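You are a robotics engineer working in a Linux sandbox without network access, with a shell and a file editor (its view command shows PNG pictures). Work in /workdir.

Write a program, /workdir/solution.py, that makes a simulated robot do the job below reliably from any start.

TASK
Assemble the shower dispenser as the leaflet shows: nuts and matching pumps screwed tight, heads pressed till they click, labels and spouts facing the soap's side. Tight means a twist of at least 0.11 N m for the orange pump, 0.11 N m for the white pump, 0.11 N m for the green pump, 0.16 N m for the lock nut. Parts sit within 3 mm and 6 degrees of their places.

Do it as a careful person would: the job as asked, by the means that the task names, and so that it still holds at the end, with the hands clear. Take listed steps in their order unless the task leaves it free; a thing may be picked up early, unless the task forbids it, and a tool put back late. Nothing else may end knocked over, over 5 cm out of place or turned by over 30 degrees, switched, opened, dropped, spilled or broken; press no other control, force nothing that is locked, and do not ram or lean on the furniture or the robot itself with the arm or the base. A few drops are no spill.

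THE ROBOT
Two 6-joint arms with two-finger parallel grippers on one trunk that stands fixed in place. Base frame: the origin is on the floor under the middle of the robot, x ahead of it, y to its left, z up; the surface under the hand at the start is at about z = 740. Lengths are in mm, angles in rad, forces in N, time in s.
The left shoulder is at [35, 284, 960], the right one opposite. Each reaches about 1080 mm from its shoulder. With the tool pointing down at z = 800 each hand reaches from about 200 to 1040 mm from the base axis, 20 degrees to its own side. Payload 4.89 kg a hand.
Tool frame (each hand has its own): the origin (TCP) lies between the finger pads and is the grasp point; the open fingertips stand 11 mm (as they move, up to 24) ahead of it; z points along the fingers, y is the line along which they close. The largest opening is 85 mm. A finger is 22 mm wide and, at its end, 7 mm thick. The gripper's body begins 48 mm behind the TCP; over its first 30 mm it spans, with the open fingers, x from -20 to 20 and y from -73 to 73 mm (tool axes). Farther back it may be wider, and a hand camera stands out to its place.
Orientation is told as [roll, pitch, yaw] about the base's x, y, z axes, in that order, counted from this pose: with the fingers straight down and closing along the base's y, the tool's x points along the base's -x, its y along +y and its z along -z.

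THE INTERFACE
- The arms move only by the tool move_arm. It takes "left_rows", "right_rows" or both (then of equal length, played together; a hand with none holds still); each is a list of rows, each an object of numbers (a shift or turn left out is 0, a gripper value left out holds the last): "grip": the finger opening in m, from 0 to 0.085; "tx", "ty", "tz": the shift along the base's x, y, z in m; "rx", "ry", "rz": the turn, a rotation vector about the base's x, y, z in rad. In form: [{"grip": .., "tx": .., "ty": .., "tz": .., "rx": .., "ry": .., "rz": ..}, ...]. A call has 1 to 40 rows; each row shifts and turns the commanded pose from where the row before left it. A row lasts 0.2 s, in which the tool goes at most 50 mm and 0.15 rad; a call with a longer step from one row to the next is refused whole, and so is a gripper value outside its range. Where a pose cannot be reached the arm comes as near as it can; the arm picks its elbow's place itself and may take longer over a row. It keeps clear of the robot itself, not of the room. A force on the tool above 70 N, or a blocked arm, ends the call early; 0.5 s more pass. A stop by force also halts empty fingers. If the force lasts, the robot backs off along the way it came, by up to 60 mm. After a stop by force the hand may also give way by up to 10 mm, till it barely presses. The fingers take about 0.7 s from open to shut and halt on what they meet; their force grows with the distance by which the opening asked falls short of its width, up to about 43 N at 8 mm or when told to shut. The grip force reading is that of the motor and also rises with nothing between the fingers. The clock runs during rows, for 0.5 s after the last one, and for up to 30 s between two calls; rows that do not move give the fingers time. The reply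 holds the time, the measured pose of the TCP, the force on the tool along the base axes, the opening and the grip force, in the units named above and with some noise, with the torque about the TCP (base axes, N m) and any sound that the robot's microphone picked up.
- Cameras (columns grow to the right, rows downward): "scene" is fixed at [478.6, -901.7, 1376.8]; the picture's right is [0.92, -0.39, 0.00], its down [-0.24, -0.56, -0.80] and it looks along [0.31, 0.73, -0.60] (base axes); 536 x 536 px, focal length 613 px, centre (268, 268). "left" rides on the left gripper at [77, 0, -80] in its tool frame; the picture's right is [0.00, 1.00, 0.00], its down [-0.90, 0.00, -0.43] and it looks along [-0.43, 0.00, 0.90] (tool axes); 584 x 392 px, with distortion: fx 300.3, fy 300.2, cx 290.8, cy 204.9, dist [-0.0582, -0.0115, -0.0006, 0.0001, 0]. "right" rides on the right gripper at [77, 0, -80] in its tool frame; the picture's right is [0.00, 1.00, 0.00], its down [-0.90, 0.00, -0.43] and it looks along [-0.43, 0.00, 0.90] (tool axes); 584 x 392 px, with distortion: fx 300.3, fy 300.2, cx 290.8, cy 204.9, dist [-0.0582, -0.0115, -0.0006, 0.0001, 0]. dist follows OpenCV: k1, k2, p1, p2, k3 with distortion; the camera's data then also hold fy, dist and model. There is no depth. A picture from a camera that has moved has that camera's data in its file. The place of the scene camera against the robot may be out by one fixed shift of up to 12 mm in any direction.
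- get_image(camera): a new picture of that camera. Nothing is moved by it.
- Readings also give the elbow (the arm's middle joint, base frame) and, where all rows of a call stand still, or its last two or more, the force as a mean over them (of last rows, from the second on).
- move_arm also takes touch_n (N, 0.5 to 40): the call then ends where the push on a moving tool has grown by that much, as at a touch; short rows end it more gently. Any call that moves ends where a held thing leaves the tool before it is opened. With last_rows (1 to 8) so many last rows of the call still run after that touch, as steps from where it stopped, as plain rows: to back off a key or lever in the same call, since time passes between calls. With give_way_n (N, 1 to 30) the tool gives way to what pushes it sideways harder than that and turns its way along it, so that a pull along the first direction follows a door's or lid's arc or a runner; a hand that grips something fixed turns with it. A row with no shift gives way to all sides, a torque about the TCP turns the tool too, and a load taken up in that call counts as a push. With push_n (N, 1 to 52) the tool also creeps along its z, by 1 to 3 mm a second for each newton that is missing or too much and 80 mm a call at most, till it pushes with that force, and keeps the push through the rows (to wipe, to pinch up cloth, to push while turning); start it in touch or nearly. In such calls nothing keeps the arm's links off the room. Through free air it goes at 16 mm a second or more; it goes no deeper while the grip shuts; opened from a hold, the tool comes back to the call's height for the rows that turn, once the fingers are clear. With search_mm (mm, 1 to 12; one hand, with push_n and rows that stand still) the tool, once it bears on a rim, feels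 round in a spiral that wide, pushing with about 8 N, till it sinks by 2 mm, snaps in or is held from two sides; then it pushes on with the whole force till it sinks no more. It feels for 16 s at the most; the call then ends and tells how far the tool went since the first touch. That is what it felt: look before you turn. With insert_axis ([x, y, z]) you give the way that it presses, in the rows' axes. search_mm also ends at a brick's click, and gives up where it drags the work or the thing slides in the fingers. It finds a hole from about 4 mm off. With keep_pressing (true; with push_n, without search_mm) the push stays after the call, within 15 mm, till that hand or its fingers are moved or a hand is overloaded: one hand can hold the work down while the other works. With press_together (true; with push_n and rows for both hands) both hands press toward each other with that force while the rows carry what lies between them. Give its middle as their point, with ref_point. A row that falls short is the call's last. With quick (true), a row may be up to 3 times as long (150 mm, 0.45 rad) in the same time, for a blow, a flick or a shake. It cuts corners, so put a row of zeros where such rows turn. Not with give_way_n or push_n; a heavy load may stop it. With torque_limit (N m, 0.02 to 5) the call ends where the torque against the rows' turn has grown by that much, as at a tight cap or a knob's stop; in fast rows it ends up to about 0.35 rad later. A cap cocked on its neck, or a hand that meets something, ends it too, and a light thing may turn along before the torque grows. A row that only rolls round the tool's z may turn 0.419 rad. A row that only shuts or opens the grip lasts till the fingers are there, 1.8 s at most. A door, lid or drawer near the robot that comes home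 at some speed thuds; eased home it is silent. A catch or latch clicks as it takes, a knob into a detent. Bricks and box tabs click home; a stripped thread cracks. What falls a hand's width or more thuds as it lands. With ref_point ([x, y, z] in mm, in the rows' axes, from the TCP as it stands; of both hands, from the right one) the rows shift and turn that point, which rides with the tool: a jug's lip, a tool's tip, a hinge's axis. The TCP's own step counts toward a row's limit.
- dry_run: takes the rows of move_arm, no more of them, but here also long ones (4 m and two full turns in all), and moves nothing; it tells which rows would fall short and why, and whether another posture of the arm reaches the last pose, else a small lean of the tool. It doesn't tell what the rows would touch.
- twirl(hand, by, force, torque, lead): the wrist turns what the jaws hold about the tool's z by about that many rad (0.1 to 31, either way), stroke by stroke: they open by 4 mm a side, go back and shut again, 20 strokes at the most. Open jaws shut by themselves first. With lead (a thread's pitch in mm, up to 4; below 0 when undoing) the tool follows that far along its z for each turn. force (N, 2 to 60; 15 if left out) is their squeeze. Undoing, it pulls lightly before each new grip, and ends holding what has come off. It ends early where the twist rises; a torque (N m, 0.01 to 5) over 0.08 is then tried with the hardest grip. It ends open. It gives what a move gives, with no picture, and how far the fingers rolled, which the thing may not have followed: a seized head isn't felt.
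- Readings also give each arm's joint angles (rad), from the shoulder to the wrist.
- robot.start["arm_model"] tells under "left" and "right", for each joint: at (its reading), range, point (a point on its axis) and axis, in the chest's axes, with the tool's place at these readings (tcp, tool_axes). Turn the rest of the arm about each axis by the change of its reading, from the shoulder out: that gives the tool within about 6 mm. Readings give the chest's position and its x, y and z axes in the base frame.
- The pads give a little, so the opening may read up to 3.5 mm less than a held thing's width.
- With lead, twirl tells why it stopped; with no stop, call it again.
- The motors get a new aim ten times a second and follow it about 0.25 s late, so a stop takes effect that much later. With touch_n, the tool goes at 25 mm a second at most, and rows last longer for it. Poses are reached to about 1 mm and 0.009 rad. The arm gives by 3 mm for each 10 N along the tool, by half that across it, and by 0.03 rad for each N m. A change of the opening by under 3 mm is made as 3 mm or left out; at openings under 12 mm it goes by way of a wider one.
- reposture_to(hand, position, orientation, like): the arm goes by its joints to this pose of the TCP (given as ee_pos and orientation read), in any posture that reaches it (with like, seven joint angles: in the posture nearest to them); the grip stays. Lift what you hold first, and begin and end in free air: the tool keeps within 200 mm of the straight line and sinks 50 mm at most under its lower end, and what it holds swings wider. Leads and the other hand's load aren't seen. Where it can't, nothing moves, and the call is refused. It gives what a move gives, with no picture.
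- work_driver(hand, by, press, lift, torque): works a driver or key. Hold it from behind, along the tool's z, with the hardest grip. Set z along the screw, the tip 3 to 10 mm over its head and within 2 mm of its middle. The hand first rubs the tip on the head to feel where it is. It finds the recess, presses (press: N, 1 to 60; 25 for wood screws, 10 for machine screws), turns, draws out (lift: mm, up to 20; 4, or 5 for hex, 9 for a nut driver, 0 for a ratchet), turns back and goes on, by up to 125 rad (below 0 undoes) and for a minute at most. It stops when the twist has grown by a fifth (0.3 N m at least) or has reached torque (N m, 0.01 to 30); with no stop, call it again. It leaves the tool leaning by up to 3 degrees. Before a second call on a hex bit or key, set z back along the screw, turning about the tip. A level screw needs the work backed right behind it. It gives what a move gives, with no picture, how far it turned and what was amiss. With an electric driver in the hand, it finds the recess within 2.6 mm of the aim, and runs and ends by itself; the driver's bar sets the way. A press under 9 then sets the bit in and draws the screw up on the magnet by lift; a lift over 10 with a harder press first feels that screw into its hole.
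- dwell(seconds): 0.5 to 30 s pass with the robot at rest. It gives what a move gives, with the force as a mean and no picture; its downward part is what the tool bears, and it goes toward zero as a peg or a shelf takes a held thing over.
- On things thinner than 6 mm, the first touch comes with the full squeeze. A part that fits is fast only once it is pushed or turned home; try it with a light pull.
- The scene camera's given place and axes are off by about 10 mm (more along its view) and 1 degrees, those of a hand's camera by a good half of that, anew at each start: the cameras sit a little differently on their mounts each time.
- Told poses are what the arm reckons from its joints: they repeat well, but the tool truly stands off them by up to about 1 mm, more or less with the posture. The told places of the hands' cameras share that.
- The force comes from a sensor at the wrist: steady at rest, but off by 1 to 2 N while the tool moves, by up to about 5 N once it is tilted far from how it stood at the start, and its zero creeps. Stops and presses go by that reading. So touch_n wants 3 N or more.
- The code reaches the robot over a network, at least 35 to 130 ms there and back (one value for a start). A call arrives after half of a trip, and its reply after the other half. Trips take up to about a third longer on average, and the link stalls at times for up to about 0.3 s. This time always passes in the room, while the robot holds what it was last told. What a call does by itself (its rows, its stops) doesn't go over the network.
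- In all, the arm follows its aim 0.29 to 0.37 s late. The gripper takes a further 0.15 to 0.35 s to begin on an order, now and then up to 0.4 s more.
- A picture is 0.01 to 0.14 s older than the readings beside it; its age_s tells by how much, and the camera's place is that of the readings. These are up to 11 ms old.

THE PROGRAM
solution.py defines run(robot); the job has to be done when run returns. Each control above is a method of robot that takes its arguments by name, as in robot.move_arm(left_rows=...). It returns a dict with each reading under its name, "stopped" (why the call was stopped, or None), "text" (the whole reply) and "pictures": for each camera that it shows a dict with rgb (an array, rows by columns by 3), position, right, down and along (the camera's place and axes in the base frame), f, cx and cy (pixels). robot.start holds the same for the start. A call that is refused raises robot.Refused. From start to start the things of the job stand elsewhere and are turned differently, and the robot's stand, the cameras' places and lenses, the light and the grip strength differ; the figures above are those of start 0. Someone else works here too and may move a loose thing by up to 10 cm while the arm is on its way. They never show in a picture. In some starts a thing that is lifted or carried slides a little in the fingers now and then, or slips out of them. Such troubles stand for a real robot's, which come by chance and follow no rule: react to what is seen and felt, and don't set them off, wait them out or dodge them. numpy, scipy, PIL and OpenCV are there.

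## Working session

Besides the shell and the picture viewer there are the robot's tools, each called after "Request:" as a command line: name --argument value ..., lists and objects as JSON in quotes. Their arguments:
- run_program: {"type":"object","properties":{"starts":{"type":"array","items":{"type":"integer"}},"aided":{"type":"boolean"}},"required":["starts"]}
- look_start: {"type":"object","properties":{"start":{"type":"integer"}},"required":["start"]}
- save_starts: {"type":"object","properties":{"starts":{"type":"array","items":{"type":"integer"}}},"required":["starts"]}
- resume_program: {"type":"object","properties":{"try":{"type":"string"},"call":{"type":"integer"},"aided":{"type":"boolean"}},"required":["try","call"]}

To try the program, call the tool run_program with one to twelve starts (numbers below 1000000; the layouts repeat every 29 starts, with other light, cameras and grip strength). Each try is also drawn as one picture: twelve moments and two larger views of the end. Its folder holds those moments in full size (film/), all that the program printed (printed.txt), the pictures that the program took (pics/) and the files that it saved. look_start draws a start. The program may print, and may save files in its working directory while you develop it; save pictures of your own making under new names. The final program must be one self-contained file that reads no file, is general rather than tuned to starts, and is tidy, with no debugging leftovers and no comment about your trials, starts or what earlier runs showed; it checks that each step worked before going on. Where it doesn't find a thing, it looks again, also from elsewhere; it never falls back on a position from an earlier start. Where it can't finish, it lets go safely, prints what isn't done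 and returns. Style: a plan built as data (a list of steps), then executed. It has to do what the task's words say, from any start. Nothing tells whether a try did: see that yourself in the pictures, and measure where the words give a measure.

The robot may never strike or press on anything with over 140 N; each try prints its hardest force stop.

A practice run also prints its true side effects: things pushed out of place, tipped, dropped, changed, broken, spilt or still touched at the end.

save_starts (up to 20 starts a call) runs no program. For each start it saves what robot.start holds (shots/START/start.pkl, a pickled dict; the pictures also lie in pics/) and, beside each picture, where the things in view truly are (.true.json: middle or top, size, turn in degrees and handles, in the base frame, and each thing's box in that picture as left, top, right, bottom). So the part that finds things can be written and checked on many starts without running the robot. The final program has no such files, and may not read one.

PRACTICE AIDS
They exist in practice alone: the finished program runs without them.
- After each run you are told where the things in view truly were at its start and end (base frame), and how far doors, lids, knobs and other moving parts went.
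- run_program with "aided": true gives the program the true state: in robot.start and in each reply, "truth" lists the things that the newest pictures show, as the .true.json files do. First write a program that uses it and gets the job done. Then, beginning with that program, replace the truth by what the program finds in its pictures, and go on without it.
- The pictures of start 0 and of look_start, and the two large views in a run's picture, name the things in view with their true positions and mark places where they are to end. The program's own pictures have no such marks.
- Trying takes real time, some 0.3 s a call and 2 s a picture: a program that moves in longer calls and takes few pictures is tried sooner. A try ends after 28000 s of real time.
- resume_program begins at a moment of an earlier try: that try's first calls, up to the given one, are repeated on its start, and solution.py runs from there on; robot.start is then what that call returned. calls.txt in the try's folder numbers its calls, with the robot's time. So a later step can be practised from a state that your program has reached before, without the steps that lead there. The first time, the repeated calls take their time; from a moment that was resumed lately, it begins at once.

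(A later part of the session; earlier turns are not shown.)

```bash
cd /workdir; sed -n 1,290p src/k_job.py
```

```text
# ---------------------------------------------------------------- moving and looking

def note(*words):
    pass


# Poses from which a hand looks over its half of the table: x, y outward from that half's middle, z, yaw, pitch.
TOUR = ((700, 200, 1040, 0, 0), (820, 180, 1040, 0, -0.15), (720, 0, 1040, 0.8, 0), (620, 0, 1000, 0, -0.35),
        (740, 0, 1060, 0, 0.3), (700, -200, 1040, 0, 0), (800, -200, 1040, -0.3, -0.15), (720, 0, 1040, -0.8, 0),
        (780, 0, 1010, -1.7, 0), (880, -200, 1040, -2.45, 0), (900, -20, 1040, -2.45, 0), (900, 170, 1040, -2.45, 0))
HALVES = {"left": 150.0, "right": -360.0}
LABELLED = 0.65  # the evidence above which a side bears the label


class Lookout:
    """Moves the hands about and keeps track of where things are."""

    def __init__(self, robot):
        link = Link(robot)
        self.hands = [Hand(link, name) for name in HANDS]
        self.world = World([Thing(KINDS[name]) for name in INVENTORY])
        self.tours = 0

    def park(self, hand):
        goal = tool_pose(430, hand.side * 560, 1120)
        if distance(hand.pose, goal) > 20:
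            path = route(self.world, hand, goal, None, -1.0)
            if not path:
                raise Failed("the hand has no way back")
            hand.move(path)

    def visit(self, hand, goals, opening=None, room=8.0):
        """Goes to the first of these poses to which there is a clear path. Tells if there was one."""
        for goal in goals:
            path = route(self.world, hand, goal, opening, room)
            if path:
                for other in self.hands:
                    if other is not hand and not other.load:
                        self.park(other)
                hand.move(path, opening)
                return True
        return False

    def travel(self, hand, goal, opening=None):
        if not self.visit(hand, [goal], opening, room=-1.0):
            raise Failed("there is no clear path")

    def look_down(self, hand, point, near, opening=None):
        """A view from straight above the point, the hand turned as in the pose `near`; none if it can't get there."""
        if hand.load and hand.load.thing.kind.labelled and tilts_of(near) > 0.3:
            return []  # an open bottle stays upright
        heading = np.arctan2(near[1, 1], near[0, 1]) - np.pi / 2
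        over = tool_pose(*point, heading) @ shift(x=-CAMERA[0])
        goals = [hand.arm.within_reach(shift(z=up) @ over) for up in (80, 120, 160, 200)]
        return [hand.look()] if self.visit(hand, goals, opening) else []

    def look_at(self, hands, point, outward):
        """A view of a point on a face that looks this way; none if none of these hands gets there."""
        poses = vantages(self.world, point, outward)
        return next(([hand.look()] for hand in hands if self.visit(hand, poses)), [])

    def tour(self):
        """Views of the whole table, each time from other places. The first tour calibrates the cameras."""
        views, swing = [], np.sin(2.0 * self.tours)
        for hand in self.hands[::-1]:
            own = []
            for x, y, z, yaw, pitch in TOUR:
                pose = tool_pose(x, HALVES[hand.name] + hand.side * y + 60 * swing, z, hand.side * yaw + 0.3 * swing, pitch)
                if self.visit(hand, [hand.arm.within_reach(shift(z=up) @ pose) for up in (0, 50)], OPEN):
                    own.append(hand.look())
            if not own:
                continue
            if not self.tours:
                hand.mount = calibrate(own)
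                for view in own:
                    view.remount(hand.mount)
            wood = table_colour(own)
            for view in own:
                view.wood = wood
            views += own
        self.tours += 1
        return views

    def survey(self):
        """Looks over the table, and finds what is lost or no longer where it was."""
        world, views = self.world, self.tour()
        for thing in [thing for thing in world.placed() if thing.seat is None and thing.kind.name in INVENTORY]:
            others = world.bodies(thing)
            pose, share = thing.kind.fit(thing.pose, nearest(views, thing.kind.shape, thing.pose, others), 2.0, others)
            note("verify", thing.kind.name, (pose - thing.pose)[:3, 3].round(1), round(share, 2))
            if share > thing.kind.clear - 0.1:
                world.place(thing, pose)
            else:
                world.lose(thing)
        lost = [thing for thing in world.things if thing.pose is None and thing.seat is None]
        self.find(lost, views)
        if any(thing.pose is None for thing in lost):
            views += self.tour()
            self.find(lost, views)
        for thing in lost:
            note("found", thing.kind.name, thing.pose is not None and (thing.pose[:3, 3].round(1), round(np.degrees(yaw_of(thing.pose)))))
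            if thing.kind.labelled and thing.pose is not None:
                self.find_label(thing, views)

    def find(self, lost, views):
        world = self.world
        finder = Finder(views, world)
        finder.find([thing for thing in lost if thing is world.rack])
        if world.rack.pose is None:
            return
        if not world.table:
            finder.find(world.named("bar"))
            world.wall, world.side = finder.bounds()
            world.things += [Thing(KINDS["bar rest"], shift(*bar.pose[:2, 3], TABLE) @ turn(z=yaw_of(bar.pose)))
                             for bar in world.named("bar") if bar.pose is not None]
        finder.seats = [(step.part, world.rack.pose @ step.seat) for step in PLAN if not world.at(step.part, step.seat)]
        finder.find(lost)
        world.table = world.table or [thing.pose[:2, 3] for thing in world.placed()]

    def find_label(self, bottle, views):
        """Turns the bottle's frame so that its label is toward -y."""
        bodies = self.world.bodies(bottle)
        evidence = label_evidence(bottle, views, bodies)
        for side in np.flatnonzero(np.isnan(evidence)):
            if np.isnan(evidence).sum() > 1 and not (evidence > LABELLED).any():
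                face = bottle.pose @ turn(z=side * np.pi / 2)
                views = views + self.look_at(self.hands[::-1], carry(face, (0, -25, 50)), -face[:3, 1])
                evidence = label_evidence(bottle, views, bodies)
        note("label", bottle.kind.name, evidence.round(2))
        bottle.pose = bottle.pose @ turn(z=np.nan_to_num(evidence, nan=LABELLED).argmax() * np.pi / 2)

    def measure(self, thing, views, reach=4.0):
        """Fits the thing to these close views. It must be there in the newest one that would show it."""
        kind, others = thing.kind, self.world.bodies(thing)
        views = [view for view in views if in_sight(view, trace(view, kind.shape, thing.pose)[0], others).sum() > 30]
        if views:
            pose = kind.fit(thing.pose, views, reach, others)[0]
            share = kind.fit(pose, views[-1:], 0.5, others)[1]
            note("measure", kind.name, len(views), (pose - thing.pose)[:3, 3].round(2), rotation_between(thing.pose, pose).round(3), round(share, 2))
            if share < kind.clear - 0.25:
                raise Failed(f"the {kind.name} is not where it was")
            self.world.place(thing, pose)


# ---------------------------------------------------------------- taking things and setting them down

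class Handler(Lookout):
    """Takes things from the table and puts them back."""

    pull = 0  # how far the rack is about to be drawn toward the robot

    def close_in(self, thing, hand, grasp):
        """Measures the thing from near and shuts the fingers on it. Returns the tool's pose that was meant."""
        views = self.look_down(hand, thing.top, thing.pose @ grasp.pose, grasp.wide)
        self.travel(hand, thing.pose @ grasp.pose @ shift(z=-STANDOFF), grasp.wide)
        self.measure(thing if thing.seat is None else self.world.rack, views + [hand.look()])
        return self.shut_on(thing, hand, grasp, thing.pose @ grasp.pose)

    def shut_on(self, thing, hand, grasp, goal):
        hand.move(line(hand.aim, goal @ shift(z=-STANDOFF / 2)))
        if hand.feel(goal, 8) and distance(hand.pose, goal) > 2.5:
            hand.snags.append(hand.pose)
            raise Failed(f"the fingers met something on their way round the {thing.kind.name}")
        hand.grip(grasp.width - 10)
        note("gripped", thing.kind.name, hand.opening, hand.force, (inverse(goal) @ hand.pose)[:3, 3].round(2))
        if hand.opening < grasp.width - 5:
            self.world.lose(thing)
        if abs(hand.opening - grasp.width + 1) > 4:
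            raise Failed(f"the fingers missed the {thing.kind.name}")
        return goal

    def take(self, thing, way):
        hand, grasp = way.hand, way.grasp
        note("take", thing.kind.name, hand.name, "tilts", tilts_of(thing.pose @ grasp.pose).round(2), tilts_of(way.goal @ grasp.pose).round(2), "width", grasp.width, "to", way.goal[:3, 3].round())
        off = inverse(self.close_in(thing, hand, grasp)) @ hand.pose
        hold = inverse(grasp.pose @ shift(x=off[0, 3], z=off[2, 3]) @ turn(y=off[0, 2]))
        hand.load = Load(thing, grasp, hold, hand.look())
        rise = RISE if thing.seat is None else thing.kind.entry
        self.world.lose(thing)
        hand.move([hand.arm.within_reach(pose) for pose in line(hand.aim, shift(z=rise) @ hand.aim, 8)], rest=0)

    def withdraw(self, hand, opening):
        """Opens the fingers and draws them straight back."""
        hand.load = None
        hand.grip(opening)
        hand.move([hand.arm.within_reach(pose) for pose in line(hand.aim, hand.aim @ shift(z=-STANDOFF), 15)])

    def set_down(self, hand, pose):
        load = hand.load
        self.travel(hand, hand.arm.within_reach(shift(z=RISE) @ pose @ inverse(load.hold)))
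        hand.look()
        hand.move(line(hand.aim, shift(z=RISE - 5) @ pose @ inverse(load.hold)))
        sag = max((pose @ inverse(load.hold) - pose @ inverse(load.first_hold))[2, 3], 0)
        hand.feel(shift(z=-3 - sag) @ pose @ inverse(load.hold), 4, 3)
        load.thing.pose = pose
        self.withdraw(hand, load.grasp.loose)

    def clear(self, things, depth=0):
        """Sets these things aside."""
        if things is None or depth > 2:
            raise Failed("there is no room for the hand")
        for thing in things:
            self.set_aside(thing, self.free(thing, depth + 1))

    def free(self, thing, depth=0):
        """The costs of taking the thing, once what hinders that has been set aside."""
        def costs(world):
            return taking_costs(world, self.hands, thing)

        things = hinderers(self.world, thing, thing.middle, costs)
        if things is None and thing.kind in KINDS.values():
            self.dislodge(thing, depth)
        self.clear(things, depth)
        return costs(self.world)

    def way_aside(self, thing, taking, onward=None, rests=()):
        return stopover(self.world.changed(more=self.foreseen(self.pull)), self.hands, thing, taking, onward, rests)

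    def set_aside(self, thing, taking, onward=None):
        """Sets the thing on a free spot. What one hand can't stand up is turned over by both."""
        if way := thing.pose[2, 2] > -0.5 and self.way_aside(thing, taking, onward):
            self.take(thing, way)
            self.set_down(way.hand, way.goal)
        elif ways := handover(self.world, self.hands, thing, taking):
            self.turn_over(thing, *ways)
        else:
            self.dislodge(thing)

    def dislodge(self, thing, depth=0):
        """Pinches a thing that lies awkwardly and sets it on a free spot, where it has to be found anew."""
        kind = thing.kind
        as_it_lies = shift(*-thing.middle[:2], -carry(thing.pose, kind.shape.points)[:, 2].min()) @ thing.pose
        if kind in KINDS.values():
            thing.kind = replace(kind, grasps=kind.grasps + pinches(self.world, self.hands, thing))
            try:
                taking = self.free(thing, depth)
                onward = taking[0] + SNAG
                onward[:, :len(kind.grasps)] = 0
                if way := self.way_aside(thing, taking, onward, kind.rests[:1]) or self.way_aside(thing, taking, onward, [as_it_lies]):
                    self.take(thing, way)
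                    self.set_down(way.hand, way.goal)
                    self.world.lose(thing)
            finally:
                thing.kind = kind
        raise Failed(f"the {kind.name} lay awkwardly")

    def turn_over(self, thing, giving, way):
        giver, taker = giving.hand, way.hand
        self.take(thing, giving)
        self.travel(giver, giving.goal @ giving.grasp.pose)
        giver.look()
        goal = giver.pose @ giver.load.hold @ way.grasp.pose
        self.travel(taker, goal @ shift(z=-2 * STANDOFF), way.grasp.wide)
        self.shut_on(thing, taker, way.grasp, goal)
        thing.last = goal
        self.withdraw(giver, giving.grasp.loose)
        self.withdraw(giver, giving.grasp.loose)
        taker.load = Load(thing, way.grasp, inverse(way.grasp.pose), taker.look())
        self.put_back(taker)

    def put_back(self, hand):
        """Sets what the hand holds down where it lay, or, if that has been tried, on a free spot."""
        load = hand.load
        pose, load.origin = load.origin, None
        if pose is None:
            held = [[other is hand and grasp is load.grasp for grasp in load.thing.kind.grasps] for other in self.hands]
            way = self.way_aside(load.thing, np.where(held, 0, np.inf))
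            if way is None:
                raise Failed(f"there is no place to set the {load.thing.kind.name} down")
            pose = way.goal
        self.set_down(hand, pose)

    def foreseen(self, pull):
        """The rack along its way if it is drawn this far, and then the plan's parts as they will stand."""
        rack = self.world.rack
        way = line(rack.pose, shift(x=-pull) @ rack.pose)
        return ([Thing(rack.kind, pose, shift()) for pose in way]
                + [Thing(KINDS[step.part], way[-1] @ step.seat, step.seat) for step in PLAN if step.action != "draw"])

    def fetch(self, name, seat):
        """Takes a part of this name so that it can be seated, by way of a stopover if need be."""
        world, hands = self.world, self.hands
        for _ in range(4):
            askew = world.at(name, seat)
            parts = [askew] if askew else [thing for thing in world.loose() if thing.kind.name == name]
            if not parts or world.rack.pose is None:
                raise Failed(f"no {name} or no rack is in sight")
            goal = world.rack.pose @ seat
```

```bash
cd /workdir; sed -n 291,549p src/k_job.py
```

```text
            def seating(world):
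                return seating_costs(world, hands, parts[0], goal)

            self.clear(hinderers(world, parts[0], goal[:3, 3], seating))
            onward = seating(world.changed(without=parts))
            takings = {thing: taking_costs(world, hands, thing) for thing in parts}
            thing = min(parts, key=lambda part: ((takings[part] + onward).min(), takings[part].min()))
            taking = self.free(thing)
            way = cheapest(hands, thing, taking + seating_costs(world, hands, thing, goal), alike(thing.kind, goal))
            if way:
                self.take(thing, way)
                return way
            self.set_aside(thing, taking, onward.min(0))
        raise Failed(f"the {name} can't be taken to its seat")

    def empty_hands(self):
        """Puts back what the hands hold, and draws them out from between the things."""
        meeting = distance(*(hand.pose for hand in self.hands)) < 2 * STANDOFF
        for hand in sorted(self.hands, key=lambda hand: bool(hand.load)):
            if hand.load:
                self.put_back(hand)
            elif meeting or hand.pose[2, 3] < TABLE + TALLEST + FAR:
                self.withdraw(hand, hand.opening + 8)


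# ---------------------------------------------------------------- the plan

@dataclass(eq=False)
class Step:
    action: str  # a method of Job
    part: str
    seat: np.ndarray  # the part's pose in the rack's frame when the step is done
    lead: float = 0.0  # of its thread
    torque: float = 0.0
    play: float = 4.0  # how far to the side the part may show; all but the soap are guided by their seats
    bed: str = None  # the part in which it lies loose

    def __str__(self):
        return f"{self.action} the {self.part} at x = {self.seat[0, 3]:.0f} mm of the rack"


POCKETS = tuple(zip(COLOURS, (-PITCH, 0.0, PITCH)))
PLAN = (*(Step("lay", colour + " bottle", shift(x, 0, FLOOR)) for colour, x in POCKETS),
        Step("lay", "bar", shift(0, 0, FLOOR + SHOULDER)),
        Step("draw", "white bottle", shift(0, 0, FLOOR)),
        *(Step("screw", "nut", shift(x, 0, NUT_SEAT), lead=1.0, torque=0.22) for x in (-POST, POST)),
        *(Step("screw", colour + " pump", shift(x, 0, PUMP_SEAT), lead=3.6, torque=0.16) for colour, x in POCKETS),
        *(Step("press", "head", shift(x, 0, HEAD_SEAT)) for _, x in POCKETS),
        Step("lay", "dish", shift(0, TRAY, FLOOR)),
        Step("lay", "soap", shift(0, TRAY, SOAP_SEAT), play=1.8, bed="dish"))
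ATTEMPTS = 8
HEIGHT_PLAY = 3.6  # how far above or below its seat a part may show
MOST_PULL = 98  # how far the rack may be drawn toward the robot
PUSHES = (15, 25, 35, 45, 52)  # the forces that are tried on a head
SLACK = 5  # how far the hand goes before the rack follows


class Job(Handler):
    """Carries out the plan's steps."""

    def make_room(self):
        """Sets aside what lies in the rack's way, and what the growing dispenser would hem in."""
        world, hands = self.world, self.hands
        if world.rack.pose is None:
            raise Failed("the rack is not in sight")
        foreseen = self.foreseen(self.pull)
        for thing in world.loose():
            last = max(number for number, part in enumerate(foreseen) if part.kind is thing.kind)
            bare = world.changed(without=world.loose(), more=[thing])
            swept = self.pull and World(foreseen).gaps(carry_spheres(thing.pose, thing.kind.shape.spheres))[0] < 6
            hemmed = not possible(taking_costs(bare.changed(more=foreseen[:last]), hands, thing))
            if swept or hemmed and possible(taking_costs(bare, hands, thing)):
                self.set_aside(thing, self.free(thing))

    def buildable(self, pull):
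        """Whether a hand gets to every open seat if the rack is drawn this far."""
        world = self.world
        built = world.changed(without=[thing for thing in world.things if thing.kind.grasps or thing is world.rack])
        for part in self.foreseen(pull):
            if part.kind.grasps and not world.at(part.kind.name, part.seat):
                if not possible(seating_costs(built, self.hands, part, part.pose)):
                    return False
            built.things.append(part)
        return True

    def draw(self, step):
        """If some seats are out of reach, draws the rack toward the robot by a part that stands in it."""
        world = self.world
        self.pull = next((pull for pull in range(0, MOST_PULL, 7) if self.buildable(pull - 7)), 0)
        note("pull", self.pull)
        if self.pull:
            self.make_room()
            thing = world.at(step.part, step.seat)
            way = cheapest(self.hands, thing, grasp_costs(world, self.hands, thing, [thing.pose], 0, 0.3, 0.6), [thing.pose])
            if way is None:
                raise Failed("the rack can't be drawn nearer")
            start = self.close_in(thing, way.hand, way.grasp)
            way.hand.move(line(start, shift(x=-self.pull - SLACK) @ start, 4))
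            world.place(world.rack, shift(x=-self.pull) @ world.rack.pose)
            self.pull = 0
            self.withdraw(way.hand, way.grasp.loose)
            self.measure(world.rack, [way.hand.look()])
            self.make_room()

    def bring(self, step):
        """Holds the step's part over its seat; one that slid on the way is taken anew. Returns way and views."""
        kind = KINDS[step.part]
        for regrips in range(3, -1, -1):
            way = self.fetch(step.part, step.seat)
            hand, load = way.hand, way.hand.load
            views = self.look_down(hand, way.goal[:3, 3] + UP * 10, way.goal @ inverse(load.hold))
            if not (load.slid and regrips):
                self.travel(hand, hand.arm.within_reach(shift(z=kind.perch + kind.entry) @ way.goal @ inverse(load.hold)))
                views.append(hand.look())
            if not (load.slid and regrips):
                return way, views
            self.put_back(hand)

    def insert(self, step):
        """Sets the step's part on its seat, or on its thread or stem. Returns the way; the fingers still hold it."""
        world, kind = self.world, KINDS[step.part]
        way, views = self.bring(step)
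        hand, load, known = way.hand, way.hand.load, world.rack.pose
        seat = shift(*step.seat[:3, 3]) @ turn(z=yaw_of(inverse(known) @ way.goal))
        self.measure(world.rack, views, 2.0)
        if distance(world.rack.pose, known) > 1.7:  # the load hides too much, and the fit has caught on other edges
            world.place(world.rack, known)
        home = world.rack.pose @ seat
        if kind.mate:
            home, share = fit_edges(kind.mate, home, views, (1, 1, 0, 0, 0, 0))
            note("mate", (home - world.rack.pose @ seat)[:3, 3].round(2), round(share, 2))
        goal, before = home @ inverse(load.hold), np.inf
        above = shift(z=kind.perch + kind.entry) @ goal
        hand.move(line(hand.aim, above, 10))
        while True:
            hand.feel(shift(z=goal[2, 3] - 3 - hand.aim[2, 3]) @ hand.aim, 4, 3)
            note("lowered", (hand.pose - goal)[:3, 3].round(2))
            height = hand.pose[2, 3] - goal[2, 3]
            if height < kind.perch + max(kind.drop + 2, 3):
                world.mount(load.thing, shift(z=np.clip(height, 0, kind.perch)) @ inverse(world.rack.pose) @ home)
                hand.load = None
                return way
            if height > before - 2:
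                hand.move(line(hand.aim, shift(z=above[2, 3] - hand.aim[2, 3]) @ hand.aim, 10))
                raise Failed(f"the {step.part} does not go in")
            before = height
            hand.search(8, 3)

    def hold_upright(self, step):
        """Gets the step's part onto its thread or stem, and the fingers round it from straight above."""
        world = self.world
        if not world.at(step.part, step.seat):
            way = self.insert(step)
            if tilts_of(way.hand.pose) < 0.03:
                return way
            self.withdraw(way.hand, way.grasp.loose)
        thing = world.at(step.part, step.seat)
        way = upright_way(world, self.hands, thing)
        if way is None:
            raise Failed(f"the {step.part} can't be gripped from above")
        world.mount(thing, inverse(world.rack.pose) @ way.goal)
        self.close_in(thing, way.hand, way.grasp)
        way.hand.feel(shift(z=-9) @ way.hand.aim, 4, 2)
        return way

    def inspect(self, step, way):
        """Lets go of the step's part and checks, also from the front, that it sits on its seat."""
        world, hand, kind = self.world, way.hand, KINDS[step.part]
        thing, rack = world.at(step.part, step.seat), world.rack
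        self.withdraw(hand, way.grasp.loose)
        front = carry(rack.pose @ step.seat, (0, kind.shape.low[1] - 3, kind.shape.high[2]))
        views = [hand.look()] + self.look_at([hand], front, -rack.pose[:3, 1])
        self.measure(rack, views, 2.0)
        spread = (1.5, 1.5, 2.5, kind.rock, kind.rock, max(0.05, 2 * kind.swivel) * (kind.turns < 3))
        home, others = shift(z=step.seat[2, 3] - thing.seat[2, 3]) @ thing.pose, world.bodies(thing)
        pose, share = max((fit_edges(kind.shape, shift(z=up) @ home, views, spread, others) for up in {0, kind.perch}),
                          key=lambda fit: fit[1])
        tipped = np.hypot(*pose[2, :2])
        if abs(pose - home)[2, 3] < HEIGHT_PLAY:
            pose = fit_edges(kind.shape, home, views, np.multiply(spread, (1, 1, 0, 0, 0, 1)), others)[0]
        world.mount(thing, inverse(rack.pose) @ shift(*pose[:3, 3]) @ turn(z=yaw_of(pose)))
        note("inspect", step.part, len(views), (thing.seat - step.seat)[:3, 3].round(2), rotation_between(home, pose).round(3), round(share, 2), "tipped", round(tipped, 3))
        if share < kind.clear - 0.3:
            world.lose(thing)
            raise Failed(f"the {step.part} is not on its seat")
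        if kind.labelled and label_evidence(thing, views, others)[0] < LABELLED / 2:
            self.find_label(thing, views)
            world.mount(thing, inverse(rack.pose) @ thing.pose)
        x, y, z = (thing.seat - step.seat)[:3, 3]
        askew = wrap(kind.turns * yaw_of(thing.seat)) / kind.turns if kind.turns < 3 else 0
        if np.hypot(x, y) > step.play or abs(z) > 1 or abs(askew) > 0.085 or tipped > 0.06:
            raise Failed(f"the {step.part} does not sit right")

    def lay(self, step):
        if step.bed:  # the part is to be near the middles of both its bed and its seat
            step = replace(step, seat=shift(*(self.world.at(step.bed, step.seat).seat - step.seat)[:2, 3] / 2) @ step.seat)
        self.inspect(step, self.insert(step))

    def screw(self, step):
        way = self.hold_upright(step)
        hand, home = way.hand, (self.world.rack.pose @ step.seat @ way.grasp.pose)[2, 3]
        for _ in range(6):
            left = (hand.pose[2, 3] - home) / step.lead * 2 * np.pi
            stopped = hand.twirl(float(np.clip(left + 2, 6, 31)), step.torque, step.lead * bool(left > -2))
            note("twirled", round(hand.pose[2, 3] - home, 2))
            if stopped:
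                break
        self.inspect(step, way)
        if "torque" not in str(stopped):
            raise Failed(f"the {step.part} is not screwed tight")

    def press(self, step):
        """Turns the spout to the front and presses the head home: in the fingers, and then level under their tips."""
        way = self.hold_upright(step)
        hand, askew = way.hand, yaw_of(self.world.at(step.part, step.seat).seat)
        if abs(askew) > 0.03:
            hand.roll(askew, 0.05)
        above = shift(z=20) @ hand.pose
        clicked = hand.click(PUSHES)
        self.withdraw(hand, way.grasp.loose)
        hand.grip(0)
        hand.move(line(hand.aim, above, 10))
        hand.feel(shift(z=-20) @ above, 4, 2)
        hand.click(PUSHES[:3] if clicked else PUSHES)
        self.inspect(step, way)

    def attempt(self, action, *arguments):
        """Does this, and after a mishap looks round and does it again."""
        for number in range(ATTEMPTS):
            try:
                if number:
                    self.empty_hands()
                    self.survey()
                return action(*arguments)
            except Failed as failure:
                print(f"Mishap: {failure}")
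        raise Failed("too many mishaps")

    def leave(self):
        """Lets go of everything and takes the hands out of the way."""
        for action in (self.empty_hands, *(partial(self.park, hand) for hand in self.hands)):
            try:
                action()
            except Failed as failure:
                print(f"Mishap: {failure}")


def run(robot):
    job, steps = Job(robot), list(PLAN)
    try:
        job.survey()
        job.attempt(job.make_room)
        while steps:
            job.attempt(getattr(job, steps[0].action), steps[0])
            steps.pop(0)
    except Exception as failure:
        print(f"Giving up ({failure}). Not done: {'; '.join(map(str, steps))}")
    job.leave()
```

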